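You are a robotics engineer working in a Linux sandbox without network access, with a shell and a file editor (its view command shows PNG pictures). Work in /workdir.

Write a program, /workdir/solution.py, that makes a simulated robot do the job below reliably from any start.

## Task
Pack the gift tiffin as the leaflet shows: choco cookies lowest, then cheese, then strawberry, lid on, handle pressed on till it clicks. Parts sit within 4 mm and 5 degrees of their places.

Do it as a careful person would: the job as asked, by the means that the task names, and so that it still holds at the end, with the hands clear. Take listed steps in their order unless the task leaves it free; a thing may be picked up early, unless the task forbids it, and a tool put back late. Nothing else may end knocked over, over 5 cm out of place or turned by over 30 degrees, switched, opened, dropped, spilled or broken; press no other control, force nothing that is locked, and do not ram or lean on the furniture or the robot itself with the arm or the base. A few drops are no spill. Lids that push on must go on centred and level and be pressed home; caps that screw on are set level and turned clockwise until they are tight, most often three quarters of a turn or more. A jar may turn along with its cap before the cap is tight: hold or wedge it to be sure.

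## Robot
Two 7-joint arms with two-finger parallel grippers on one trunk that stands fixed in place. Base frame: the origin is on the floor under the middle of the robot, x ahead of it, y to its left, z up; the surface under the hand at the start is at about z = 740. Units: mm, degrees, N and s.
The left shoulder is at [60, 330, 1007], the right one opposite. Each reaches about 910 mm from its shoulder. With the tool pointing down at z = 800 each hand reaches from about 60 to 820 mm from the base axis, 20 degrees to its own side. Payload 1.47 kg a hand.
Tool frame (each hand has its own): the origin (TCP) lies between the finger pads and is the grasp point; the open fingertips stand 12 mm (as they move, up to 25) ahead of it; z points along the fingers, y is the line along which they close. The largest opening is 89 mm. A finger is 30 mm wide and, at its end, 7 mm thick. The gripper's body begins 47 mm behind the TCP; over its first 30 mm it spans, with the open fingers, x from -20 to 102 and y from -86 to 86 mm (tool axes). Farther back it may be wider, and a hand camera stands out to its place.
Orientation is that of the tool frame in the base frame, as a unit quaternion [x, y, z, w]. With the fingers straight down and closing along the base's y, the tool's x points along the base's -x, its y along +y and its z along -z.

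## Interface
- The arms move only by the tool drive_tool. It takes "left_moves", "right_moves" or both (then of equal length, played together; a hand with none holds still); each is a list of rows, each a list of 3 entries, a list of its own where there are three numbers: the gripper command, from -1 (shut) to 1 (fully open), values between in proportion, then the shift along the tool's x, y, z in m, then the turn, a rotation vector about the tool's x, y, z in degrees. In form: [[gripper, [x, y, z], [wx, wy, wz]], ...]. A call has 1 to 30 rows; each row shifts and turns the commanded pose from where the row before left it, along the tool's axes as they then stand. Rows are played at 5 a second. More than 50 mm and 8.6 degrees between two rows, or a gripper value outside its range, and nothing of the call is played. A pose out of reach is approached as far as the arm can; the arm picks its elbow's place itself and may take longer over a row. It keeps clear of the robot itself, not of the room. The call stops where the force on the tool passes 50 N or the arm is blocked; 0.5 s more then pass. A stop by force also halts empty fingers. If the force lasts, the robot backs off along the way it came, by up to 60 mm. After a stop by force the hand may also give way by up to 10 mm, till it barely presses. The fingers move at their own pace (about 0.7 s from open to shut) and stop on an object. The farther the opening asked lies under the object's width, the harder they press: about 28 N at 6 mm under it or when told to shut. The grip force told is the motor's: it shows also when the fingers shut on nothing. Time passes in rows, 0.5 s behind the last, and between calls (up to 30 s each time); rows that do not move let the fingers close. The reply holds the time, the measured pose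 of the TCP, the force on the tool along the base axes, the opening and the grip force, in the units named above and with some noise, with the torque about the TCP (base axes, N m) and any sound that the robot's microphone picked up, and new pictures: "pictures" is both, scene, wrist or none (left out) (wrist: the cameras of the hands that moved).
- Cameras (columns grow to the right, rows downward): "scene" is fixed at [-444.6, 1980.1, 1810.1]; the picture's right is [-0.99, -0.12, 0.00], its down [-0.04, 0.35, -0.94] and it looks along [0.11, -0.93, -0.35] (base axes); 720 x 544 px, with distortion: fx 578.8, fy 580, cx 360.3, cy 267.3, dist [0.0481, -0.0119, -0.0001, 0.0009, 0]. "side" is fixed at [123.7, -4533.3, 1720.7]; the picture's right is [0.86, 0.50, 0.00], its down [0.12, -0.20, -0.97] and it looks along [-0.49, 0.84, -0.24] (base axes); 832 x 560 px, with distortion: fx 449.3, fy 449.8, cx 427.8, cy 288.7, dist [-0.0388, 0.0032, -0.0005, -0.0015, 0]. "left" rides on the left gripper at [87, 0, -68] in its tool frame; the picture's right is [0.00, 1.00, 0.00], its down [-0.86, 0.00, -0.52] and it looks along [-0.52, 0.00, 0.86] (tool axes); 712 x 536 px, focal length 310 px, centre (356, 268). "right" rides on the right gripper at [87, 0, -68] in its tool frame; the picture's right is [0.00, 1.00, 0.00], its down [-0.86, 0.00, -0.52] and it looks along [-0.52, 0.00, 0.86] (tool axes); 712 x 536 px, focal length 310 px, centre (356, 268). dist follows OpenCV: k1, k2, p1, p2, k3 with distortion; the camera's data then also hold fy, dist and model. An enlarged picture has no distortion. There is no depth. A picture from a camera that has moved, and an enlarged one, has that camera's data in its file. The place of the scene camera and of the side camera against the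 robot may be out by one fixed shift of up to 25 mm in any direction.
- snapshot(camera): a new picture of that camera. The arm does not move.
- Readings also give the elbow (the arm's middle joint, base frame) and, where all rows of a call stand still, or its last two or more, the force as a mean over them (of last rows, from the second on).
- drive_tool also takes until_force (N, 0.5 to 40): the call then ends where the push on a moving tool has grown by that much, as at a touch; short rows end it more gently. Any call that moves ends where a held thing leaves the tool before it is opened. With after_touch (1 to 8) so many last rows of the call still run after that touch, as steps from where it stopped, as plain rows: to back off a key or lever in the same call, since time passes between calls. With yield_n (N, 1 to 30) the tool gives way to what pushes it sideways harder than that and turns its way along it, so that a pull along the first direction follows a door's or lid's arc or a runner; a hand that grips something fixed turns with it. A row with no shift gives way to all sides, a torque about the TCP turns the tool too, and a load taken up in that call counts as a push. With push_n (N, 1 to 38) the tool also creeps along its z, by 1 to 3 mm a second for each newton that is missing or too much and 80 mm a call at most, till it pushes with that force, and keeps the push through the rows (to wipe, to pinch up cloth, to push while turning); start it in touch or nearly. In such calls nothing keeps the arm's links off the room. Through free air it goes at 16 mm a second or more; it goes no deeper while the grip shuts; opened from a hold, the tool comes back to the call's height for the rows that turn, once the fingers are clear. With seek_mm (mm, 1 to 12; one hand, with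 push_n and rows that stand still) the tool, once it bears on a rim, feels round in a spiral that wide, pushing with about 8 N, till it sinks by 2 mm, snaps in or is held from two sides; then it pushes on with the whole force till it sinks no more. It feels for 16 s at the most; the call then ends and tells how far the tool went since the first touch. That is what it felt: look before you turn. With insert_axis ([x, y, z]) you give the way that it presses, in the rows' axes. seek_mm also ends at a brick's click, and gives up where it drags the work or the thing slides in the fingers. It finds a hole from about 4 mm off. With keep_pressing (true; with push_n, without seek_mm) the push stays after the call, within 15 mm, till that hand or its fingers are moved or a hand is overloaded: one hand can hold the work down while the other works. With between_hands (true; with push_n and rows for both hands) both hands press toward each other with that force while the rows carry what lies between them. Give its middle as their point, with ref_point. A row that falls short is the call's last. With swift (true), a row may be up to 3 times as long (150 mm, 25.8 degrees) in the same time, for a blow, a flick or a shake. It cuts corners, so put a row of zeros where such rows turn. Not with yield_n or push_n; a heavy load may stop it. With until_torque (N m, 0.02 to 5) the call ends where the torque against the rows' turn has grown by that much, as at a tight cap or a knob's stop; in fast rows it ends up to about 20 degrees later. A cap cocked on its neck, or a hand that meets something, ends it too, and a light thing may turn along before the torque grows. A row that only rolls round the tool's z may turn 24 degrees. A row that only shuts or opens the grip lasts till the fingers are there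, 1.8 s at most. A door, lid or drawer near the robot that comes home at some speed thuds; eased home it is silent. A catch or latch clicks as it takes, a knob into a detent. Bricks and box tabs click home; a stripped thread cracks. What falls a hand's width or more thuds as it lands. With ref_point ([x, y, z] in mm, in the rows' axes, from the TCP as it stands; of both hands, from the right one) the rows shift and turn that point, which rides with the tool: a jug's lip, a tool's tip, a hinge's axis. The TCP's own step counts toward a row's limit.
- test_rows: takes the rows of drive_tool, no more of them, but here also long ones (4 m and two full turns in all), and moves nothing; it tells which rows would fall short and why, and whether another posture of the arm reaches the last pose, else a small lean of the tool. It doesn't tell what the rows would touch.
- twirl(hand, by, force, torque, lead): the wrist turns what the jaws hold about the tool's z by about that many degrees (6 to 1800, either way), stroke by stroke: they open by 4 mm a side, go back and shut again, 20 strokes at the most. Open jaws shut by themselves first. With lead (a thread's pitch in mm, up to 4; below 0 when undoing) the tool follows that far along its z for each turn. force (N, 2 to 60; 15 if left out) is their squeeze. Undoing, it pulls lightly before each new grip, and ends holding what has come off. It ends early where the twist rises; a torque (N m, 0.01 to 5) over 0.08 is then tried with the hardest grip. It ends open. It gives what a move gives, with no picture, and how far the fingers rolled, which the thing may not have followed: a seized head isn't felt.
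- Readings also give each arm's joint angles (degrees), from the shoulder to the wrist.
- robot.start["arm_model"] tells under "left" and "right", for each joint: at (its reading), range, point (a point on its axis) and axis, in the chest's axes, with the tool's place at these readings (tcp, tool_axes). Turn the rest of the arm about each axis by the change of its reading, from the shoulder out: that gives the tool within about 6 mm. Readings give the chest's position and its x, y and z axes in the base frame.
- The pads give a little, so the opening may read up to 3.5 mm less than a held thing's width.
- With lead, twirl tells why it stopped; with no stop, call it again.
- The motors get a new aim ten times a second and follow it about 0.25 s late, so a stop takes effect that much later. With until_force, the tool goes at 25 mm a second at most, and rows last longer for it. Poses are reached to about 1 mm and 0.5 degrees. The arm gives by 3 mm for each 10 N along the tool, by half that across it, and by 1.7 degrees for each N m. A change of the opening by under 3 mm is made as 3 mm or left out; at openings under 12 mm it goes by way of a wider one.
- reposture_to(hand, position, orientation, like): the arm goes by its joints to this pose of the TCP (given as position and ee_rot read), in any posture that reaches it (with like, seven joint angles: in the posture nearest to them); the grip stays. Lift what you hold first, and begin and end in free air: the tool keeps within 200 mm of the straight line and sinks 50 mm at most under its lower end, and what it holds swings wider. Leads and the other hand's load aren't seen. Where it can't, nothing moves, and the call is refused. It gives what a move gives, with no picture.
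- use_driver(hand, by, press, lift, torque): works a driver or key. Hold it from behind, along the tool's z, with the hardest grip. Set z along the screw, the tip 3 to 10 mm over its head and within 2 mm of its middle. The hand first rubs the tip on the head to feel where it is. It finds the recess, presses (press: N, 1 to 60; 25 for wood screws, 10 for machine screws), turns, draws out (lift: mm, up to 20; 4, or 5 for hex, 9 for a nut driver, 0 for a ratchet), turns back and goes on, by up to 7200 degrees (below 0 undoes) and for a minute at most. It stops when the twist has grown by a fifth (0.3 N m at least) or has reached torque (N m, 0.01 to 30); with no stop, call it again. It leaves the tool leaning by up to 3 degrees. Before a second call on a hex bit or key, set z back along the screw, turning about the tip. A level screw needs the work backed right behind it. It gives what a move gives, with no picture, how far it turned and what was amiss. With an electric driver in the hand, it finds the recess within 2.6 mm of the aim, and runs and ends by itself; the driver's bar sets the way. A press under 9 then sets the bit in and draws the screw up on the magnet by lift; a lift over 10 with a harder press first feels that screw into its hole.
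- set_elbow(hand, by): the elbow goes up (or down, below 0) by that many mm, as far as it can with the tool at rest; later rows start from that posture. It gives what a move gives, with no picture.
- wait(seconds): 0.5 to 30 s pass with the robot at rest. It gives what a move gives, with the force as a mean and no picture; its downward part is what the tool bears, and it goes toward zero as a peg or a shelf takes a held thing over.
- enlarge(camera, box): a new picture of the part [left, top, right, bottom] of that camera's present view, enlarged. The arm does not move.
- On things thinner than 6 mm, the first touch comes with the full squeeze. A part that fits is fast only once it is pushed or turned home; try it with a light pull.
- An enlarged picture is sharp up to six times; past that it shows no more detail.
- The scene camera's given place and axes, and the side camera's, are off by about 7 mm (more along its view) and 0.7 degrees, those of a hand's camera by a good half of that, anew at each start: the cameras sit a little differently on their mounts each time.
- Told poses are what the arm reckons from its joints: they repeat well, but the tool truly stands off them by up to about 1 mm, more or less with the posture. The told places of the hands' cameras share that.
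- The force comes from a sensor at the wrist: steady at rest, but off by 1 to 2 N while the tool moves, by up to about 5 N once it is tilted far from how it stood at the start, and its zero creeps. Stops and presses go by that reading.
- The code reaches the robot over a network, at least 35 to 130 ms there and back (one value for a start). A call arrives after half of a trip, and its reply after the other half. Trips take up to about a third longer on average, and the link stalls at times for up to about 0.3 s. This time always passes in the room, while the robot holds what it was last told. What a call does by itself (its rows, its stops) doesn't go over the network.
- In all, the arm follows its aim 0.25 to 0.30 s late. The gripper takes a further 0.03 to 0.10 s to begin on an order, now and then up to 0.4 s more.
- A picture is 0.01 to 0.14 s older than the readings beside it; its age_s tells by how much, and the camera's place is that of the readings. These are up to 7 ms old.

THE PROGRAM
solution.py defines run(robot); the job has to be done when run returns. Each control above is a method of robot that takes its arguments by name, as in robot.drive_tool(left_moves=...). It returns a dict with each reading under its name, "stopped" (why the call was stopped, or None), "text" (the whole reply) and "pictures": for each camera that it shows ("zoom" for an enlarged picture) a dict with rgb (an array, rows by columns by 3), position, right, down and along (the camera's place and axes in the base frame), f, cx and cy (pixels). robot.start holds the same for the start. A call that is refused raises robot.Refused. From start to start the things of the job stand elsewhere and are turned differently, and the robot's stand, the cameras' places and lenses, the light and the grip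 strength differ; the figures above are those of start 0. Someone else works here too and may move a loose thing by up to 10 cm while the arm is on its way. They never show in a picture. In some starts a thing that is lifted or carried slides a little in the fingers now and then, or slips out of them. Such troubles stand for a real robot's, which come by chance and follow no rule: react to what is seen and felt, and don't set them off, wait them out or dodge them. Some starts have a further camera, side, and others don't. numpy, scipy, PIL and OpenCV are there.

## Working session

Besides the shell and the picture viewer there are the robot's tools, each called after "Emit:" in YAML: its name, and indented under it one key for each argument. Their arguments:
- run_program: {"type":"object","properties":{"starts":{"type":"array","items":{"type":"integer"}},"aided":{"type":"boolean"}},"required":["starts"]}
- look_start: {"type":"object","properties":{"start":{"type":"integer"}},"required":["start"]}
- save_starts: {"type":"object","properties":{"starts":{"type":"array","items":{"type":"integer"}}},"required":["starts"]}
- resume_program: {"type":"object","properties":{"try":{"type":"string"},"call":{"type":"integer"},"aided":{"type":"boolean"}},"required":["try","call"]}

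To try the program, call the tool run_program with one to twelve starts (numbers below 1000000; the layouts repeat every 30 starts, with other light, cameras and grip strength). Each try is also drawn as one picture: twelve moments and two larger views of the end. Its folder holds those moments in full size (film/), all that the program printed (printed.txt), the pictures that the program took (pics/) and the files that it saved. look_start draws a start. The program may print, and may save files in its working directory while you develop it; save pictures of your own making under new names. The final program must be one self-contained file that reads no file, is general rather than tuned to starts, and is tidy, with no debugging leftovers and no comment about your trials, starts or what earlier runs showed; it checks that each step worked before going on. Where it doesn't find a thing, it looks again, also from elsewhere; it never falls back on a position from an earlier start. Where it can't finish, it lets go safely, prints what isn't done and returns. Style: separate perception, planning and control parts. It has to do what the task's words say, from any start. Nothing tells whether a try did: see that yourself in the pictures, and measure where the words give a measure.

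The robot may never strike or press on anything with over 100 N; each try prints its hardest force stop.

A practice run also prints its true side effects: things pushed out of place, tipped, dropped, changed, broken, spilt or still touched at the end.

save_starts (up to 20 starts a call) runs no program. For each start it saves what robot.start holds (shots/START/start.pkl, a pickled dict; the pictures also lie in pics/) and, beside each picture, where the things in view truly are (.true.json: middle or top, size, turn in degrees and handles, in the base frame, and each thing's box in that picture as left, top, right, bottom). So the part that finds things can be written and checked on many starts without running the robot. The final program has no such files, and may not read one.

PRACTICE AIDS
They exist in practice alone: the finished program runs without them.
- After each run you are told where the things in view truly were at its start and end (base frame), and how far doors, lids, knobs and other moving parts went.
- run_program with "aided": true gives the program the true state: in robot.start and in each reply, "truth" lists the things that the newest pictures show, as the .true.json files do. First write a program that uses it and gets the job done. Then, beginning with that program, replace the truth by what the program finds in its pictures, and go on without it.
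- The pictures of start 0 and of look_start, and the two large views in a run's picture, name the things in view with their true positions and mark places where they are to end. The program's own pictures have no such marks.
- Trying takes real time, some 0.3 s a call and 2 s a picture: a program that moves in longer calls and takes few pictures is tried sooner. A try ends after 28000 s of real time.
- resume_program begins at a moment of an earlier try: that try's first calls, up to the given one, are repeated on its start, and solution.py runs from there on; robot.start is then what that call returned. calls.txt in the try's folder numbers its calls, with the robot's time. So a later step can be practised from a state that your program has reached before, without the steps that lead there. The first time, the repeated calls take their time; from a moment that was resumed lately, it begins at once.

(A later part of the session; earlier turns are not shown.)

```bash
cd /workdir/dev; cat src/1_geometry.py src/2_shapes.py
```

```text
"""Packs the gift tiffin: three tins with their cookies on the frame, then the lid and the handle.

Units are mm, degrees and N. A pose is a 4 x 4 matrix, in the base frame unless said otherwise.
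Sections: geometry, part shapes, perception, planning, control, the job.
"""
import itertools
from dataclasses import dataclass, field

import cv2
import numpy as np
from scipy import ndimage
from scipy.optimize import least_squares
from scipy.spatial.transform import Rotation


class Trouble(Exception):
    """A step did not work out."""


# ======================================================================================
# Geometry
# ======================================================================================

X, Y, Z = np.eye(3)


def unit(vectors):
    return vectors / (np.linalg.norm(vectors, axis=-1, keepdims=True) + 1e-9)


def wrap(angle):
    return (angle + 180) % 360 - 180


def heading(vector):
    return np.degrees(np.arctan2(vector[1], vector[0]))


def rotation(turn):
    return Rotation.from_rotvec(turn, degrees=True).as_matrix()


def turn_of(pose):
    return Rotation.from_matrix(pose[:3, :3]).as_rotvec(degrees=True)


def turn_between(a, b):
    """The shortest turn that takes direction a to direction b."""
    axis = np.cross(a, b)
    return unit(axis) * np.degrees(np.arctan2(np.linalg.norm(axis), a @ b))


def make_pose(place=(0, 0, 0), turn=(0, 0, 0)):
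    pose = np.eye(4)
    pose[:3, :3], pose[:3, 3] = rotation(turn), place
    return pose


def shift(x=0.0, y=0.0, z=0.0):
    return make_pose((x, y, z))


def spin(turn):
    return make_pose(turn=turn)


def inverse(pose):
    return np.linalg.inv(pose)


def transform(pose, points):
    return points @ pose[:3, :3].T + pose[:3, 3]


def distance(a, b):
    return np.linalg.norm(a[:3, 3] - b[:3, 3])


def tilt_of(pose):
    return np.degrees(np.arccos(np.clip(pose[2, 2], -1, 1)))


# ======================================================================================
# Shapes of the parts and of the hand
# ======================================================================================
# An outline is an array with one row for each edge point. Its columns are:
PLACE = slice(0, 3)
TANGENT = slice(3, 6)
OUTWARD = slice(6, 9)     # of a square edge, to tell whether it is hidden; else zeros
BAR = slice(9, 10)        # the radius of the round bar whose side the edge is; else zero
COLOUR = slice(10, 13)    # the change across it: brightness, red over green, green over blue
ANY_COLOUR = (0, 0, 0)

TABLE = 740.0
FRAME_PLATE, ROD_TOP, ROD_OFFSET = 4.0, 161.0, 57.0
TIN_HEIGHT, TIN_PITCH, TIN_FLOOR, TIN_WALL, EAR_TOP = 45.0, 42.0, 7.5, 42.7, 40.0
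COOKIE_HEIGHT, COOKIE_WIDTH = 24.5, 53.5
LID_PLUG, LID_HEIGHT = 6.0, 33.0
HANDLE_LEG, GRIP_RADIUS, SOCKET_DEPTH = 58.0, 9.0, 14.0


def edge_rows(points, tangents, colour=ANY_COLOUR, bar=0.0, outward=(0, 0, 0)):
    rows = np.zeros((len(points), 13))
    rows[:, PLACE], rows[:, TANGENT], rows[:, BAR] = points, tangents, bar
    rows[:, OUTWARD], rows[:, COLOUR] = unit(np.array(outward)), unit(np.array(colour))
    if bar:
        rows = np.repeat(rows, 2, axis=0)
        rows[::2, TANGENT] *= -1
    return rows


def arc(radius, centre, span=(0, 360), axes=(X, Y), outward=(0, 0), step=3, **style):
    """A circle or a part of one; outward is given along its radius and along its axis."""
    count = max(8, int(np.radians(span[1] - span[0]) * radius / step))
    angles = np.radians(span[0] + (np.arange(count)[:, None] + 0.5) / count * (span[1] - span[0]))
    radial, axis = np.cos(angles) * axes[0] + np.sin(angles) * axes[1], np.cross(*axes)
    return edge_rows(centre + radius * radial, np.cross(axis, radial),
                     outward=outward[0] * radial + outward[1] * axis, **style)


def lines(corners, step=3, **style):
    rows = []
    for a, b in itertools.pairwise(np.array(corners, float)):
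        count = max(2, int(np.linalg.norm(b - a) / step))
        points = a + (np.arange(count)[:, None] + 0.5) / count * (b - a)
        rows.append(edge_rows(points, unit(b - a), **style))
    return np.vstack(rows)


def block(centre, size):
    corners = np.array(list(itertools.product((-0.5, 0.5), repeat=3)))
    return np.vstack([lines([centre + a * size, centre + b * size], outward=a + b)
                      for a, b in itertools.combinations(corners, 2) if np.abs(a - b).sum() == 1])


def placed(pose, outline):
    turned = (outline[:, :9].reshape(-1, 3, 3) @ pose[:3, :3].T).reshape(-1, 9)
    turned[:, PLACE] += pose[:3, 3]
    return np.c_[turned, outline[:, 9:]]


def both_ends(*outlines):
    one = np.vstack(outlines)
    return np.vstack([one, placed(spin(180 * Z), one)])


def tab(end, half, z):
    return lines([(50.5, -half, z), (end, -half, z), (end, half, z), (50.5, half, z)], step=2)


@dataclass(eq=False)
class Shape:
    """A part is spotted by its main outline and its hue; the details tell how it is turned."""
    main: np.ndarray
    hue: tuple
    details: np.ndarray = field(default_factory=lambda: np.zeros((0, 13)))
    main_yaws: range = range(1)
    detail_yaws: range = range(1)
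    resting: np.ndarray = field(default_factory=lambda: np.eye(4))
    bulk: np.ndarray = field(default_factory=lambda: np.zeros((0, 13)))

    def __post_init__(self):
        self.outline = np.vstack([self.main, self.details])
        self.points = np.vstack([self.outline, self.bulk])[:, PLACE]


def cookie_shape(colour, hue):
    """The far half of the top cookie's edge and the near half of the paper cup's rim."""
    return Shape(arc(25, COOKIE_HEIGHT * Z, outward=(-1, -0.75), step=2, colour=colour), hue,
                 arc(26.1, 14 * Z, outward=(1, -0.7), step=2, colour=(0.9, -0.3, -0.2)),
                 bulk=arc(26, 0 * Z))


EARS = both_ends(tab(68, 9, EAR_TOP), arc(5.3, (ROD_OFFSET, 0, EAR_TOP), step=2))
TIN = Shape(arc(44.9, (TIN_HEIGHT - 2.4) * Z, colour=(0.94, 0.12, 0.32), bar=1.6), (0.1, 0.26),
            EARS, detail_yaws=range(0, 180, 9), bulk=arc(45, 0 * Z))
FRAME = Shape(arc(49.8, FRAME_PLATE * Z, colour=(-0.15, 0.6, 0.75)), (0.0, 0.06),
              both_ends(tab(66.8, 9.9, FRAME_PLATE),
                        lines([(ROD_OFFSET, 0, 15), (ROD_OFFSET, 0, ROD_TOP - 8)], 7, bar=2.5)),
              detail_yaws=range(0, 180, 6))
LID = Shape(arc(47, (LID_PLUG + 1.5) * Z, colour=(0.05, 1, -0.15)), (-0.7, 0.49),
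            arc(9.9, (LID_HEIGHT - 2.3) * Z, outward=(-1, -0.75), step=1.5, colour=(0.3, -0.7, 0.6)))
LIDDED_TIN = Shape(placed(shift(z=TIN_HEIGHT - LID_PLUG), LID.main), LID.hue, EARS,
                   detail_yaws=TIN.detail_yaws)
COOKIES = {'choco': cookie_shape((0.9, -0.4, 0.05), (0.44, 0.34)),
           'cheese': cookie_shape((-0.25, -0.15, -0.96), (0.42, 1.45)),
           'strawberry': cookie_shape((-0.45, -0.77, 0.44), (0.79, 0.03))}
HANDLE = Shape(lines([(-30, 0, 0), (30, 0, 0)], colour=(0.3, -0.6, -0.7), bar=GRIP_RADIUS),
               (0.64, 0.77),
               both_ends(arc(7, 34.3 * X, axes=(Y, Z), outward=(1, 1)),
                         arc(19, (38, 0, -19), (0, 90), (X, Z), bar=2.1),
                         lines([(ROD_OFFSET, 0, -19), (ROD_OFFSET, 0, -35)], bar=2.1),
                         block((ROD_OFFSET, 0, 10.5 - HANDLE_LEG), (12.4, 12.4, 20.6))),
               range(0, 180, 10), range(0, 360, 180), make_pose(GRIP_RADIUS * Z, 90 * X))
REST = Shape(lines([(-75, -30, 12), (75, -30, 12), (75, 30, 12), (-75, 30, 12), (-75, -30, 12)],
                   colour=(-0.85, 0, -0.5)), (0.29, 0.57), main_yaws=range(0, 180, 5),
             bulk=both_ends(arc(3, (ROD_OFFSET, 0, 25)),
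                            *(lines([(-75, y, 12), (75, y, 12)], 6) for y in range(3, 30, 6))))
RODS = both_ends(lines([(ROD_OFFSET, 0, 0), (ROD_OFFSET, 0, ROD_TOP + 2)], 4))[:, PLACE]

CAMERA_IN_TOOL = make_pose((86.82, 0, -67.6), -31.144 * Y) @ spin(90 * Z)
FULL_OPENING = 89.0


def fingertip(opening):
    """How far the fingertips stand ahead of the TCP."""
    return np.interp(opening, (0, 20, 54, 70, 89), (24.5, 25, 21.5, 18, 11.5))


def finger_boxes(opening):
    """Both fingers as boxes (lowest corner, highest corner) in the tool frame."""
    gap, tip = opening / 2, fingertip(opening)
    one = np.array([[(-16, gap, tip - 40), (16, gap + 7, tip)],
                    [(-9, gap, tip - 50), (9, gap + 14, tip - 10)],
                    [(-16, gap, tip - 60), (16, gap + 16, tip - 40)],
                    [(-16, gap, tip - 68), (16, gap + 28, tip - 50)],
                    [(-20, gap, tip - 80), (20, max(gap + 42, 62), tip - 60)]])
    return np.vstack([one, np.sort(one * (1, -1, 1), axis=1)])


PAD_EDGES = Shape(np.vstack([lines(line, 1) for y in (-44.35, 44.35) for line in (
    [(-10, y, 10.7), (10, y, 10.7)], [(-14.1, y, 6), (-14.1, y, -22)])]), (0, 0))
BODY_BOXES = np.array([[(-28, -52, -100), (28, 52, -47)], [(-40, -52, -400), (40, 52, -100)],
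                       [(-58, -16, -125), (0, 16, -85)], [(0, -6, -135), (90, 6, -90)],
                       [(74, -14, -102), (114, 14, -66)]])
```

```bash
cd /workdir/dev; cat src/3_perception.py
```

```text
# ======================================================================================
# Perception
# ======================================================================================

COLOUR_AXES = np.array([[1 / 3, 1 / 3, 1 / 3], [2, -2, 0], [0, 2, -2]], np.float32)
ON_LEVEL = np.array([20, 20, 0.3, 0.1, 0.1, 20])    # leeway of a pose: shifts, then turns
ANYHOW = np.array([10, 10, 10, 15, 15, 15])


class View:
    """A picture of a hand camera. mount is the camera's true pose against its told one."""

    def __init__(self, picture, hand, opening, mount):
        self.hand, self.rgb = hand, picture['rgb']
        self.told = np.eye(4)
        self.told[:3] = np.array([picture[key] for key in ('right', 'down', 'along', 'position')]).T
        self.tool = self.told @ inverse(CAMERA_IN_TOOL)
        self.pose = self.told @ mount
        self.eye = self.pose[:3, 3]
        self.focal, self.middle = picture['f'], np.array([picture['cx'], picture['cy']]) - 0.5
        smooth = cv2.GaussianBlur(self.rgb.astype(np.float32), (0, 0), 0.7)
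        self.colours = np.log(smooth + 12) @ COLOUR_AXES.T
        self.open = np.pad(np.ones(np.subtract(self.rgb.shape[:2], 6), np.uint8), 3)
        for box in [*finger_boxes(opening), np.array([(-20, -60, -50), (24, 60, -47)])]:
            self.hide(transform(self.tool, np.array(list(itertools.product(*box.T)))))

    def project(self, points):
        local = (points - self.eye) @ self.pose[:3, :3]
        return self.middle + self.focal * local[..., :2] / np.maximum(local[..., 2:], 5)

    def hide(self, points):
        """Marks what lies behind a convex body as out of sight."""
        hull = cv2.convexHull(self.project(points).round().astype(np.int32))
        cv2.fillConvexPoly(self.open, hull, 0)
        cv2.polylines(self.open, [hull], True, 0, 6)

    def read(self, points):
        """The colours at a 2-d array of points, and whether these are in sight."""
        pixels = self.project(points).astype(np.float32)
        return (cv2.remap(self.colours, pixels, None, cv2.INTER_LINEAR, None, cv2.BORDER_REPLICATE),
                cv2.remap(self.open, pixels, None, cv2.INTER_NEAREST) > 0)

    def share_in_sight(self, points):
        return self.read(points[None])[1].mean()

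    def worth(self, points):
        """How well points on the table are seen: best from close by and from straight above."""
        way = self.eye - points
        return (300 * way[..., 2] / (way ** 2).sum(axis=-1)) ** 2


# ---- Calibration ----------------------------------------------------------------------

def meeting_depths(baselines, first, second):
    """How far along two unit rays they pass closest to each other."""
    cos = (first * second).sum(axis=1)
    a, b = (baselines * first).sum(axis=1), (baselines * second).sum(axis=1)
    return np.array([a - cos * b, cos * a - b]) / (1 - cos ** 2 + 1e-9)


def match_features(views):
    """Spots seen in two views: the two views' numbers and the two rays in camera axes."""
    sift, spots, matches = cv2.SIFT_create(1500, contrastThreshold=0.015), [], []
    for view in views:
        keys, looks = sift.detectAndCompute(cv2.cvtColor(view.rgb, cv2.COLOR_RGB2GRAY), view.open)
        pixels = cv2.KeyPoint_convert(keys) - 0.25 - view.middle
        spots.append((unit(np.c_[pixels, np.full(len(keys), view.focal)]), unit(np.sqrt(looks))))
    for i, j in itertools.combinations(range(len(views)), 2):
        likeness = spots[i][1] @ spots[j][1].T
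        partner = likeness.argmax(axis=1)
        runner_up, best = np.sort(likeness, axis=1)[:, -2:].T
        first, second = spots[i][0], spots[j][0][partner]
        a, b = first @ views[i].pose[:3, :3].T, second @ views[j].pose[:3, :3].T
        baseline = views[j].eye - views[i].eye
        depths = meeting_depths(baseline, a, b)
        good = ((likeness.argmax(axis=0)[partner] == np.arange(len(partner)))
                & (1 - best < 0.7 * (1 - runner_up))
                & (np.abs((unit(np.cross(baseline, a)) * b).sum(axis=1)) < 0.04)
                & (depths.min(axis=0) > 150) & (depths.max(axis=0) < 2000))
        matches += [(i, j, p, q) for p, q in zip(first[good], second[good])]
    if len(matches) < 100:
        raise Trouble('the hand cameras show too little to be calibrated')
    return [np.array(column) for column in zip(*matches)]


def calibrate(views):
    """The mount of each hand's camera that makes the views agree, and the spots they share."""
    i, j, first, second = match_features(views)
    hands = sorted({view.hand for view in views})
    leeway = np.array([(4, 4, 4, 0.4, 0.4, 0.4)] * len(hands)
                      + [(0.5, 0.5, 0.5, 0.05, 0.05, 0.05)] * len(views))

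    def corrections(unknowns):
        return [make_pose(row[:3], row[3:]) for row in unknowns.reshape(-1, 6) * leeway]

    def rays(unknowns):
        fixes = corrections(unknowns)
        poses = np.array([view.told @ fixes[hands.index(view.hand)] @ own
                          for view, own in zip(views, fixes[len(hands):])])
        a = np.einsum('nij,nj->ni', poses[i, :3, :3], first)
        b = np.einsum('nij,nj->ni', poses[j, :3, :3], second)
        baselines = poses[j, :3, 3] - poses[i, :3, 3]
        normal_a, normal_b = np.cross(baselines, a), np.cross(baselines, b)
        miss = (normal_a * b).sum(axis=1) / np.sqrt((normal_a ** 2 + normal_b ** 2).sum(axis=1))
        spots = poses[i, :3, 3] + a * meeting_depths(baselines, a, b)[0][:, None]
        return miss * views[0].focal, spots

    def residuals(unknowns, tolerance):
        miss = rays(unknowns)[0] / tolerance
        return np.r_[np.sign(miss) * np.sqrt(np.log1p(miss ** 2)) * tolerance / 0.4, unknowns]

    unknowns = np.zeros(leeway.size)
    for tolerance in (2.4, 0.6):
        unknowns = least_squares(residuals, unknowns, args=(tolerance,), max_nfev=15).x
    miss, spots = rays(unknowns)
    return dict(zip(hands, corrections(unknowns))), spots[np.abs(miss) < 0.8]


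# ---- Fitting outlines -----------------------------------------------------------------

@dataclass
class Fit:
    """A measured pose, with the shares of the main outline and of the details that showed."""
    pose: np.ndarray
    main: float
    details: float
    in_sight: float
    hue_error: float

    @property
    def score(self):
        return self.main + self.details

    @property
    def good(self):
        return (self.main > 0.42 and self.score > 1.05 and self.in_sight > 0.3
                and self.hue_error < 0.3)


def trace_edges(view, outline, reach):
    """Seeks the nearest strong edge within reach across each point of a placed outline."""
    sight = view.eye - outline[:, PLACE]
    across = unit(np.cross(outline[:, TANGENT], sight))
    points = outline[:, PLACE] + outline[:, BAR] * across
    grain = max(0.3, np.linalg.norm(sight, axis=1).mean() / view.focal)
    reach = max(reach, 1.5 * grain)
    steps = np.arange(-np.ceil(2 * reach / grain) - 2, np.ceil(2 * reach / grain) + 3) * grain / 2
    colours, in_sight = view.read(points[:, None] + steps[:, None] * across[:, None])
    slope = 8 * ndimage.gaussian_filter1d(colours, 1.5, axis=1, order=1)
    wanted = outline[:, COLOUR]
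    strength = np.where(wanted.any(axis=1)[:, None], np.einsum('nsc,nc->ns', slope, wanted),
                        np.linalg.norm(slope, axis=2))
    left, peak, right = strength[:, :-2], strength[:, 1:-1], strength[:, 2:]
    is_peak = (peak >= left) & (peak > right) & (peak > 0) & in_sight[:, 1:-1]
    merit = is_peak * np.sqrt(np.abs(peak)) * np.exp(-(steps[1:-1] / reach) ** 2)
    best = np.arange(len(points)), merit.argmax(axis=1)
    bend = np.maximum(2 * peak - left - right, 1e-6)
    offsets = steps[1:-1][best[1]] + np.clip(((right - left) / bend)[best], -1, 1) * grain / 4
    facing = (np.cross(across, outline[:, TANGENT]) * outline[:, OUTWARD]).sum(axis=1) > -0.65
    seen = in_sight[:, len(steps) // 2] & facing
    trust = seen * is_peak[best] * np.tanh(np.maximum(peak[best] - 0.02, 0) / 0.13)
    return points, across, offsets, trust, seen, np.full(len(points), grain)


def fit_shape(shape, views, guess, leeway=ON_LEVEL, axes=None, reach=6.0):
    """Pulls a shape from a guessed pose onto the edges in the views. leeway counts in axes."""
    axes = make_pose(guess[:3, 3]) if axes is None else axes
    held = inverse(axes) @ guess
    change, pose = np.zeros(6), guess
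    for width in (reach, reach, reach / 2, 2, 1.2, 1.2):
        outline = placed(pose, shape.outline)
        traced = zip(*(trace_edges(view, outline, width) for view in views))
        points, across, offsets, trust, seen, grain = map(np.concatenate, traced)
        levers, normals = transform(inverse(axes), points), across @ axes[:3, :3]
        effect = np.c_[normals, np.radians(np.cross(levers, normals))]
        step = np.zeros(6)
        for tolerance in (width, width / 2, width / 3):
            miss = (offsets - effect @ step) / np.maximum(tolerance, grain / 2)
            weighted = effect.T * trust / (1 + miss ** 2) ** 2 / (0.5 + grain ** 2)
            step = np.linalg.solve(weighted @ effect + np.diag(leeway ** -2.0),
                                   weighted @ offsets - change / leeway ** 2)
        change += step
        pose = axes @ make_pose(change[:3], change[3:]) @ held
    support = trust * np.exp(-((offsets - effect @ step) / (0.8 + 0.6 * grain)) ** 2)
    is_main = np.tile(np.arange(len(outline)) < len(shape.main), len(views))
    main, details = (support[part].sum() / max(seen[part].sum(), 8) for part in (is_main, ~is_main))
    probes = [view.read(transform(pose, shape.main[None, :, PLACE] * (0.8, 0.8, 1))) for view in views]
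    hues = np.vstack([colours[in_sight][:, 1:] for colours, in_sight in probes])
    hue_error = np.linalg.norm(np.median(hues, axis=0) - shape.hue) if len(hues) else np.inf
    return Fit(pose, main, details if seen[~is_main].sum() >= 8 else main, seen[is_main].mean(),
               hue_error)


def best_fit(shape, views, guesses, leeway=ON_LEVEL, axes=None, hops=0):
    """The best fit from several guesses and then from so many random hops around the best."""
    best = max((fit_shape(shape, views, guess, leeway, axes) for guess in guesses),
               key=lambda fit: fit.score)
    for number, hop in enumerate(np.random.default_rng(0).normal(size=(hops, 6))):
        hop *= leeway * (0.7 if number % 2 else 0.25)
        about = make_pose(best.pose[:3, 3]) if axes is None else axes
        guess = about @ make_pose(hop[:3], hop[3:]) @ inverse(about) @ best.pose
        best = max(best, fit_shape(shape, views, guess, leeway, axes), key=lambda fit: fit.score)
    return best


# ---- Searching ------------------------------------------------------------------------

def edge_map(views, low, high, z, cell):
    """Colour slopes along x and along y on a level plane, as the views see it together."""
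    grid = np.stack(np.meshgrid(*(np.arange(a, b, cell) for a, b in zip(low, high)), [z],
                                indexing='ij'), axis=-1)[:, :, 0]
    total, weights = 0, 0.02
    for view in views:
        colours, in_sight = view.read(grid)
        slopes = np.array(np.gradient(colours, axis=(0, 1)))
        size = np.sqrt((slopes ** 2).sum(axis=(0, 3)))
        weight = in_sight * view.worth(grid)
        total, weights = total + slopes * (weight / (size + 0.04))[..., None], weights + weight
    return (total / weights[..., None]).astype(np.float32)


def spot_shape(shape, views, low, high, levels, count):
    """The likeliest poses of a shape that rests at one of the levels, within a rectangle."""
    lying = placed(shape.resting, shape.main)
    cell = 1.5 if shape is TIN else 2.5
    half = int((np.linalg.norm(lying[:, :2], axis=1).max() + 10) / cell)
    scores, stances, poses = [], [], []
    for level in levels:
        slopes = edge_map(views, np.subtract(low, half * cell), np.add(high, half * cell),
                          level + lying[0, 2], cell)
        for yaw in shape.main_yaws:
            outline = placed(spin(yaw * Z), lying)
            across = np.cross(outline[:, TANGENT], Z)[:, :2]
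            rows, columns = ((outline[:, :2] + outline[:, BAR] * across) / cell + half + 0.5).T.astype(int)
            pattern = np.zeros((2, 2 * half + 1, 2 * half + 1, 3), np.float32)
            pattern[:, rows, columns] = across.T[..., None] * outline[:, COLOUR]
            scores.append(sum(cv2.matchTemplate(*two, cv2.TM_CCORR) for two in zip(slopes, pattern)))
            stances.append(make_pose((*low, level), yaw * Z) @ shape.resting)
    score, stance = np.max(scores, axis=0), np.argmax(scores, axis=0)
    for _ in range(count):
        row, column = map(int, np.unravel_index(score.argmax(), score.shape))
        poses.append(shift(cell * row, cell * column) @ stances[stance[row, column]])
        cv2.circle(score, (column, row), int(45 / cell), -1e3, -1)
    return poses


def best_views(views, points, count=3):
    merits = [view.share_in_sight(points) ** 3 * view.worth(points.mean(axis=0)) for view in views]
    return [views[k] for k in np.argsort(merits)[::-1][:count] if merits[k] >= 0.15 * max(merits)]


def find_shape(shape, views, low, high, level=TABLE, count=3):
    """Good fits of a shape within a rectangle, the best first."""
    fits, levels = [], (level, level + 8, level + 16) if shape is HANDLE else (level,)
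    for guess in spot_shape(shape, views, low, high, levels, count):
        chosen = best_views(views, transform(guess, shape.points))
        rough = fit_shape(shape, chosen, guess)
        if rough.main < 0.25 or rough.hue_error > 0.4:
            continue
        middle = make_pose(guess[:3, 3])
        guesses = [middle @ spin(yaw * Z) @ inverse(middle) @ guess for yaw in shape.detail_yaws]
        if shape is HANDLE:
            guesses = [guess @ make_pose(slide * X, (a, 0, b)) for guess, slide, a, b
                       in itertools.product(guesses, (-9, 0, 9), (-8, 8), (-8, 8))]
            fits.append(best_fit(shape, chosen, guesses, ANYHOW, hops=20))
        else:
            fits.append(best_fit(shape, chosen, guesses))
    return sorted((fit for fit in fits if fit.good), key=lambda fit: -fit.score)


def find_leaflet(spots):
    """Points all over the leaflet, from the spots that lie on a board which leans back."""
    lean, width, height = 0.58, 430, 265
    spots = spots[(spots[:, 2] > TABLE + 30) & (spots[:, 2] < TABLE + height) & (spots[:, 0] > 400)]
    best = np.zeros((0, 2)), 0
    for yaw in np.arange(-45, 45, 0.5):
        local = (spots - TABLE * Z) @ rotation(yaw * Z)
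        foot = local[:, 0] - lean * local[:, 2]
        counts, limits = np.histogram(foot, np.arange(300, 1200, 4))
        on_board = np.abs(foot - limits[counts.argmax()] - 2) < 4
        if on_board.sum() > len(best[0]):
            best = np.c_[foot, local[:, 1]][on_board], yaw
    if len(best[0]) < 30:
        return np.zeros((0, 3))
    foot, (right, left) = best[0][:, 0].mean(), np.percentile(best[0][:, 1], (1, 99))
    y, z = np.mgrid[min(right, left - width + 20):max(left, right + width - 20):10, 0:height + 6:10]
    board = np.c_[foot + lean * z.ravel(), y.ravel(), z.ravel()]
    return transform(make_pose(TABLE * Z, best[1] * Z), board)


def measure_held(shape, view, expected):
    """The fit of a part in the fingers, with its pose in the tool frame."""
    leeway = np.array([6, 1.5, 6, 6 if shape is HANDLE else 2, 10, 6 if shape is TIN else 1.5])
    pads = view.tool @ shift(z=14)
    fit = best_fit(shape, [view], [view.tool @ expected], leeway, pads, hops=30)
    fit.pose = inverse(view.tool) @ fit.pose
    return fit


# ---- What stands where ----------------------------------------------------------------

WORK_AREA = (150, -520), (860, 880)
STRAY = 130


@dataclass(eq=False)
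class Thing:
    name: str
    shape: Shape
    pose: np.ndarray = None
    level: float = TABLE

    @property
    def place(self):
        return self.pose[:3, 3]

    @property
    def points(self):
        return transform(self.pose, self.shape.points)


class Scene:
    """The things on the table. The carrier is known by whatever is uppermost on it."""

    def __init__(self):
        self.carrier = Thing('carrier', FRAME)
        self.tins = [Thing('tin', TIN) for _ in COOKIES]
        self.cookies = [Thing(f'{name} cookies', shape) for name, shape in COOKIES.items()]
        self.lid, self.handle = Thing('lid', LID), Thing('handle', HANDLE)
        self.rest = Thing('handle rest', REST)
        self.on_table = [self.carrier, *self.tins, *self.cookies, self.lid, self.handle, self.rest]
        self.leaflet = np.zeros((0, 3))

    def known(self):
        return [thing for thing in self.on_table if thing.pose is not None]

    def obstacles(self, but=None):
        rods = transform(shift(z=TABLE - self.carrier.place[2]) @ self.carrier.pose, RODS)
        return np.vstack([self.leaflet, rods,
                          *(thing.points for thing in self.known() if thing is not but)])

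    def locate(self, thing, views, anywhere=False):
        """Seeks a thing around its last place, or anywhere; tells whether it was found."""
        low, high = WORK_AREA if anywhere else (thing.place[:2] - STRAY, thing.place[:2] + STRAY)
        alike = [other.place[:2] for other in self.known()
                 if other is not thing and other.shape is thing.shape]
        for fit in find_shape(thing.shape, views, low, high, thing.level, 2 + len(alike)):
            if all(np.linalg.norm(fit.pose[:2, 3] - place) > 70 for place in alike):
                thing.pose = fit.pose
                return True
        return False

    def follow(self, thing, views):
        """Measures a thing anew, also if it has been moved; tells whether it was seen."""
        leeway = np.array([10, 10, 1, 1, 1, 10]) if thing.shape is HANDLE else ON_LEVEL
        fit = fit_shape(thing.shape, views, thing.pose, leeway)
        if fit.good and fit.score > 1.3 and fit.details > 0.55:
            thing.pose = fit.pose
            return True
        return self.locate(thing, views)

    def refresh(self, view):
        """Notices things in plain sight that no longer stand where they did."""
        for thing in self.known():
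            if view.share_in_sight(thing.points) > 0.9 and view.worth(thing.place) > 0.2:
                fit = fit_shape(thing.shape, [view], thing.pose)
                if not fit.good or distance(fit.pose, thing.pose) > 5:
                    self.locate(thing, [view])
```

```bash
cd /workdir/dev; cat src/4_planning.py src/5_control.py
```

```text
# ======================================================================================
# Planning
# ======================================================================================

HANDS = ('left', 'right')
SHOULDERS = {'left': np.array([60.0, 330, 1007]), 'right': np.array([60.0, -330, 1007])}
ARM_BASES = np.vstack([arc(70, (*shoulder[:2], 1070), step=10)[:, PLACE]
                       for shoulder in SHOULDERS.values()])
WRIST_BEHIND, WRIST_ASIDE, WRIST_RANGE, ROLL_RANGE = 247, 76, (115, 638), 155
FINGERS_DOWN = spin(180 * X)


def other_hand(hand):
    return HANDS[1 - HANDS.index(hand)]


def hand_pose(place, yaw, lean=(0, 0, 0)):
    """Fingers down with the camera standing out toward yaw, then leant by a turn."""
    return make_pose(place, lean) @ spin(yaw * Z) @ FINGERS_DOWN


def yaw_and_lean(pose):
    lean = turn_between(-Z, pose[:3, 2])
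    return heading(rotation(-lean) @ pose[:3, 0]), lean


def wrist_roll(hand, pose):
    return wrap(yaw_and_lean(pose)[0] - heading(pose[:3, 3] - SHOULDERS[hand]))


def stretch(hand, pose):
    """The distance from the shoulder to the wrist."""
    x, y, z = transform(inverse(pose), SHOULDERS[hand])
    return np.hypot(np.hypot(x, y) - WRIST_ASIDE, z + WRIST_BEHIND)


def in_reach(hand, pose):
    return (abs(wrist_roll(hand, pose)) < ROLL_RANGE and WRIST_RANGE[0] < stretch(hand, pose)
            and stretch(hand, shift(z=70) @ pose) < WRIST_RANGE[1])


def drawn_in(hand, pose):
    """A pose in free air, moved toward the shoulder as far as it takes to reach it."""
    inward = unit((SHOULDERS[hand] - pose[:3, 3]) * (1, 1, 0))
    for _ in range(100):
        if stretch(hand, pose) > WRIST_RANGE[1] - 8:
            pose = make_pose(4 * inward) @ pose
    return pose


def at_height(pose, z):
    return shift(z=z - pose[2, 3]) @ pose


def clearance(pose, opening, obstacles):
    """The room between the obstacles and the hand on its way along its fingers to a pose."""
    local = transform(inverse(pose), obstacles)
    local = local[np.abs(local[:, :2]).max(axis=1) < 170, None]
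    low, high = np.vstack([finger_boxes(opening), BODY_BOXES]).transpose(1, 0, 2)
    return np.maximum(low - 1000 * Z - local, local - high).max(axis=2).min(initial=50)


SURVEY = [
    {'left': hand_pose((430, 450, 1100), -90), 'right': hand_pose((430, -60, 1100), 100)},
    {'left': hand_pose((540, 450, 1100), 0, -28 * Y), 'right': hand_pose((540, -50, 1100), 0, -28 * Y)},
    {'left': hand_pose((430, 400, 1100), 90), 'right': hand_pose((430, -170, 1100), -90)},
    {'left': hand_pose((480, 380, 1070), 0, -30 * X), 'right': hand_pose((480, -230, 1070), 0, 30 * X)},
    {'left': hand_pose((400, 330, 1080), 0), 'right': hand_pose((400, -150, 1080), 0)}]
PARKED = {'left': hand_pose((380, 560, 1100), 35), 'right': hand_pose((380, -560, 1100), -35)}
LOOKOUTS = [('left', (430, 250)), ('right', (430, -200)), ('left', (430, 620)),
            ('left', (620, 330)), ('right', (620, -150)), ('left', (300, 50))]
HANDOVER = np.array([380.0, 0, 1040])


def lookout(hand, place):
    """A pose from which the camera looks straight down on the table around a place."""
    yaw = heading(np.subtract(place[:2], SHOULDERS[hand][:2]))
    camera = make_pose((max(place[0], 380), place[1], 1150), (yaw - 90) * Z) @ FINGERS_DOWN
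    return drawn_in(hand, camera @ inverse(CAMERA_IN_TOOL))


def viewpoint(hand, pose, thing, height):
    """A pose turned like the given one from which the camera sees a thing past the load."""
    top = thing.level + thing.shape.main[0, 2]
    level = hand_pose((*thing.place[:2], max(height, top + 170)), yaw_and_lean(pose)[0])
    return drawn_in(hand, level @ shift(x=-52))


@dataclass
class Grip:
    """Openings: for coming down on a part, as asked to hold it, as read then, to let it go."""
    ready: float
    hold: float
    width: tuple
    release: float


def grip_for(shape):
    grips = {TIN: Grip(26, 0, (2, 9), 16), LID: Grip(44, 0, (16, 25), 34),
             HANDLE: Grip(30, 0, (14, 22), 30)}
    return grips.get(shape, Grip(70, COOKIE_WIDTH - 3.5, (51.3, 57), COOKIE_WIDTH + 3.5))


def handle_grasp(handle, along, roll, depth):
    """A grasp of the handle's grip. At roll 0 the fingers point the way of the legs."""
    return handle @ make_pose(along * X, roll * X) @ shift(z=fingertip(18) - depth) @ FINGERS_DOWN


def grasps(thing, for_handover=False):
    """The poses in which a hand could take a thing from the table."""
    if thing.shape is TIN:
        wall = shift(y=TIN_WALL, z=TIN_HEIGHT - 27 + fingertip(5))
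        return [thing.pose @ spin(side * Z) @ wall @ spin(flip * Z) @ FINGERS_DOWN
                for side in (0, 180) for flip in (0, 180)]
    if thing.shape is HANDLE:
        poses = []
        for handle in (thing.pose, thing.pose @ spin(180 * Z)):
            roll = np.degrees(np.arctan2(-handle[2, 1], handle[2, 2]))
            if roll > 0 or not for_handover:
                poses += [handle_grasp(handle, along, roll, 5.5)
                          for along in ((-29, 29) if for_handover else range(-36, 37, 9))]
        return poses
    height = 17.5 + fingertip(20) if thing.shape is LID else 12 + fingertip(COOKIE_WIDTH)
    return [thing.pose @ hand_pose(height * Z, yaw) for yaw in range(0, 360, 10)]


def choose(hand, poses, opening, obstacles, least=2.0):
    """Of the poses within reach, the one with the most room and the least wrist roll."""
    obstacles, rated = np.vstack([obstacles, ARM_BASES]), []
    for pose in poses:
        room = clearance(pose, opening, obstacles) if in_reach(hand, pose) else -np.inf
        if room >= least:
            rated.append((min(room, 25) - 4 * (wrist_roll(hand, pose) / 100) ** 2, pose))
    return max(rated, key=lambda pair: pair[0])[1] if rated else None


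def choose_grasp(hand, thing, scene, for_handover=False):
    return choose(hand, grasps(thing, for_handover), grip_for(thing.shape).ready,
                  scene.obstacles(but=thing))


def seat_of(part, carrier):
    """The pose in which a part ends on the carrier as it stands."""
    if part.shape is HANDLE:
        z = TABLE + ROD_TOP - SOCKET_DEPTH + HANDLE_LEG
    elif part.shape is TIN:
        z = carrier.level + (FRAME_PLATE if carrier.shape is FRAME else TIN_PITCH)
    else:
        z = carrier.level + (TIN_HEIGHT - LID_PLUG if part.shape is LID else TIN_FLOOR)
    return make_pose((*carrier.place[:2], z), heading(carrier.pose[:, 0]) * Z)


def seatings(part, held, carrier):
    """The poses of the hand that bring a part, held so, to its seat."""
    yaws = range(0, 360, 180 if part.shape in (TIN, HANDLE) else 3)
    return [seat_of(part, carrier) @ spin(yaw * Z) @ inverse(held) for yaw in yaws]


def choose_seating(hand, part, held, scene):
    poses = [pose for pose in seatings(part, held, scene.carrier)
             if in_reach(hand, at_height(pose, 930))]
    return choose(hand, poses, grip_for(part.shape).release, scene.obstacles(but=scene.carrier), 6)


def nearest_turned(poses, reference):
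    return max(poses, key=lambda pose: np.trace(pose[:3, :3].T @ reference[:3, :3]))


def choose_laydown(hand, part, held, scene, taker):
    """The pose in which to set a part down on a free spot where the taker can grasp it."""
    obstacles = scene.obstacles()
    spots = np.mgrid[280:601:20, -300:501:20].reshape(2, -1).T
    spans = np.array([np.linalg.norm(spots - SHOULDERS[name][:2], axis=1) for name in (hand, taker)])
    spots = spots[(spans.max(axis=0) < 630) & (spans.min(axis=0) > 270)]
    room = np.array([np.linalg.norm(obstacles[:, :2] - spot, axis=1).min() for spot in spots])
    merit = np.minimum(room, 130) - 0.02 * np.linalg.norm(spots - (400, 0), axis=1)
    resting = part.shape.resting
    if (resting @ inverse(held))[2, 2] > 0:
        resting = resting @ spin(180 * Z)
    footprint = transform(resting, part.shape.points)[:, :2]
    middle = (footprint.min(axis=0) + footprint.max(axis=0)) / 2
    for k in np.argsort(-merit)[:40]:
        if room[k] < np.linalg.norm(footprint - middle, axis=1).max() + 8:
            continue
        lying = [make_pose((*spots[k], TABLE), yaw * Z) @ shift(*-middle) @ resting
                 for yaw in range(0, 360, 20)]
        if part.shape is HANDLE:
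            lying = [pose for pose in lying
                     if abs(wrist_roll(taker, grasps(Thing('', HANDLE, pose), True)[0])) < 110]
        best = choose(hand, [pose @ inverse(held) for pose in lying], grip_for(part.shape).ready,
                      obstacles, 8)
        if best is not None:
            after = Thing(part.name, part.shape, best @ held)
            if choose_grasp(taker, after, scene, part.shape is HANDLE) is not None:
                return best
    raise Trouble(f'there is no free spot for the {part.name}')


def plan_handover(held):
    """Poses of the right hand, which holds the handle from its side, and of the taking left."""
    if held[0, 0] < 0:
        held = held @ spin(180 * Z)
    giver = inverse(held) @ shift(z=20)
    roll = np.degrees(np.arctan2(giver[1, 2], -giver[2, 2]))
    taker_roll = min(0.0, roll - 88)
    handle = make_pose(HANDOVER, -(roll + taker_roll) / 2 * X)
    along = giver[0, 3] - 39 * np.sign(giver[0, 3])
    return handle @ inverse(held), handle_grasp(handle, along, taker_roll, 11)


def travel_height(pose, load):
    """The height of the TCP at which the hand and its load pass over all that is on the table."""
    points = np.vstack([load, [(0, 0, 25)]]) @ pose[:3, :3].T
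    return max(TABLE + ROD_TOP + 35 - points[:, 2].min(), 985)


def track(hand, start, goal, roll, step):
    """Poses from start to goal along which the wrist rolls on from roll without passing its end."""
    (_, lean), (_, goal_lean) = yaw_and_lean(start), yaw_and_lean(goal)
    roll += wrap(wrist_roll(hand, start) - roll)
    goal_roll = wrist_roll(hand, goal)
    if abs(wrap(goal_roll - roll)) < 15:
        goal_roll = roll + wrap(goal_roll - roll)
    first, last = np.r_[start[:3, 3], lean, roll], np.r_[goal[:3, 3], goal_lean, goal_roll]
    for count in itertools.count(max(1, int(np.ceil(distance(start, goal) / step)))):
        poses = [hand_pose(row[:3], heading(row[:3] - SHOULDERS[hand]) + row[6], row[3:6])
                 for row in np.linspace(first, last, count + 1)]
        if all(np.linalg.norm(turn_of(inverse(a) @ b)) < 8.4 for a, b in itertools.pairwise(poses)):
            return poses[1:], goal_roll


# ======================================================================================
# Control
# ======================================================================================

class Rig:
    """The two arms with their grippers and cameras."""

    def __init__(self, robot):
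        self.robot, self.reading = robot, robot.start
        self.aim = {hand: self.pose(hand) for hand in HANDS}
        self.asked = dict.fromkeys(HANDS, FULL_OPENING)
        self.mounts = dict.fromkeys(HANDS, np.eye(4))
        self.clicks = 0

    def pose(self, hand):
        turn = Rotation.from_quat(self.reading[f'{hand}_ee_rot']).as_rotvec(degrees=True)
        return make_pose(self.reading[f'{hand}_position'], turn)

    def opening(self, hand):
        return self.reading[f'{hand}_grip_width']

    def lift_force(self, hand):
        return self.reading[f'{hand}_wrist_force'][2]

    def take_in(self, reply):
        self.reading = reply
        heard = ' '.join(line for line in reply['text'].splitlines() if line.startswith('heard'))
        self.clicks += heard.count('snap') + heard.count('click')

    def play(self, tracks, **options):
        """Drives the hands through poses, one for each row. Tells whether a touch ended it."""
        length = max(map(len, tracks.values()))
        for begin in range(0, length, 30):
            rows = {}
            for hand, poses in tracks.items():
                poses = (poses + poses[-1:] * length)[begin:min(begin + 30, length)]
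                steps = [inverse(a) @ b for a, b in itertools.pairwise([self.aim[hand], *poses])]
                order = float(2 * self.asked[hand] / FULL_OPENING - 1)
                rows[f'{hand}_moves'] = [[order, (step[:3, 3] / 1000).round(6).tolist(),
                                          turn_of(step).round(4).tolist()] for step in steps]
                self.aim[hand] = poses[-1]
            self.take_in(self.robot.drive_tool(**rows, **options))
            stopped = self.reading['stopped']
            errors = {hand: inverse(self.aim[hand]) @ self.pose(hand) for hand in tracks}
            short = any(np.linalg.norm(error[:3, 3]) > 12 or np.linalg.norm(turn_of(error)) > 5
                        for error in errors.values())
            for hand, error in errors.items():
                share = 1.0 if stopped or short else 0.0 if options else 0.3
                self.aim[hand] = self.aim[hand] @ make_pose(share * error[:3, 3], share * turn_of(error))
            if stopped and 'as much as was asked' in stopped:
                return True
            if stopped or short:
                raise Trouble(stopped or 'an arm fell short of its goal')
        return False

    def glide(self, routes, step=40.0, **options):
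        """Moves hands through their lists of waypoints and lets them come to rest."""
        tracks = {}
        for hand, waypoints in routes.items():
            roll = self.reading[f'{hand}_joint angles'][6] * (1 if hand == 'left' else -1)
            tracks[hand] = []
            for start, goal in itertools.pairwise([self.aim[hand], *waypoints]):
                poses, roll = track(hand, start, goal, roll, step)
                tracks[hand] += poses
            tracks[hand] += tracks[hand][-1:] * 2
        return self.play(tracks, **options)

    def feel(self, hand, *waypoints, force=5.0, step=5.0):
        """Moves a hand slowly and stops at a touch; tells whether there was one."""
        return self.glide({hand: waypoints}, step, until_force=force)

    def grip(self, hand, opening):
        self.asked[hand] = opening
        self.play({hand: [self.aim[hand]] * 2})

    def press(self, hand, force, until_click=False):
        """Pushes straight down from a touch, bit by bit, till the force is reached."""
        clicks = self.clicks
        for _ in range(16):
            missing = force - self.lift_force(hand)
            if missing < 1.5 or (until_click and self.clicks > clicks):
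                return
            goal = shift(z=-np.clip(0.28 * missing, 0.6, 1.5 if until_click else 3)) @ self.aim[hand]
            self.play({hand: [goal] * 3}, until_force=20)

    def raise_elbow(self, hand):
        """Brings the elbow back up where it has swung out to a side."""
        arm = transform(self.pose(hand), -WRIST_BEHIND * Z) - SHOULDERS[hand]
        elbow = self.reading[f'{hand}_elbow'] - SHOULDERS[hand]
        if abs(elbow @ unit(np.cross(arm, Z))) > 150:
            self.take_in(self.robot.set_elbow(hand=hand, by=60))

    def wait(self, seconds):
        self.take_in(self.robot.wait(seconds=seconds))

    def look(self, hand, at=None):
        """A view from a hand's camera: the whole picture, or enlarged around some points."""
        if at is None:
            picture = self.robot.snapshot(camera=hand)['pictures'][hand]
        else:
            whole = self.robot.start['pictures'][hand]
            size = np.array(whole['rgb'].shape[1::-1])
            local = transform(inverse(self.pose(hand) @ CAMERA_IN_TOOL @ self.mounts[hand]), at)
            pixels = size / 2 + whole['f'] * local[:, :2] / local[:, 2:]
            half = size / 2 * np.clip(1.5 * (np.ptp(pixels, axis=0) / size).max(), 0.3, 0.9)
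            middle = np.clip(pixels.mean(axis=0), half, size - half)
            box = np.r_[middle - half, middle + half].astype(int).tolist()
            picture = self.robot.enlarge(camera=hand, box=box)['pictures']['zoom']
        return View(picture, hand, self.opening(hand), self.mounts[hand])
```

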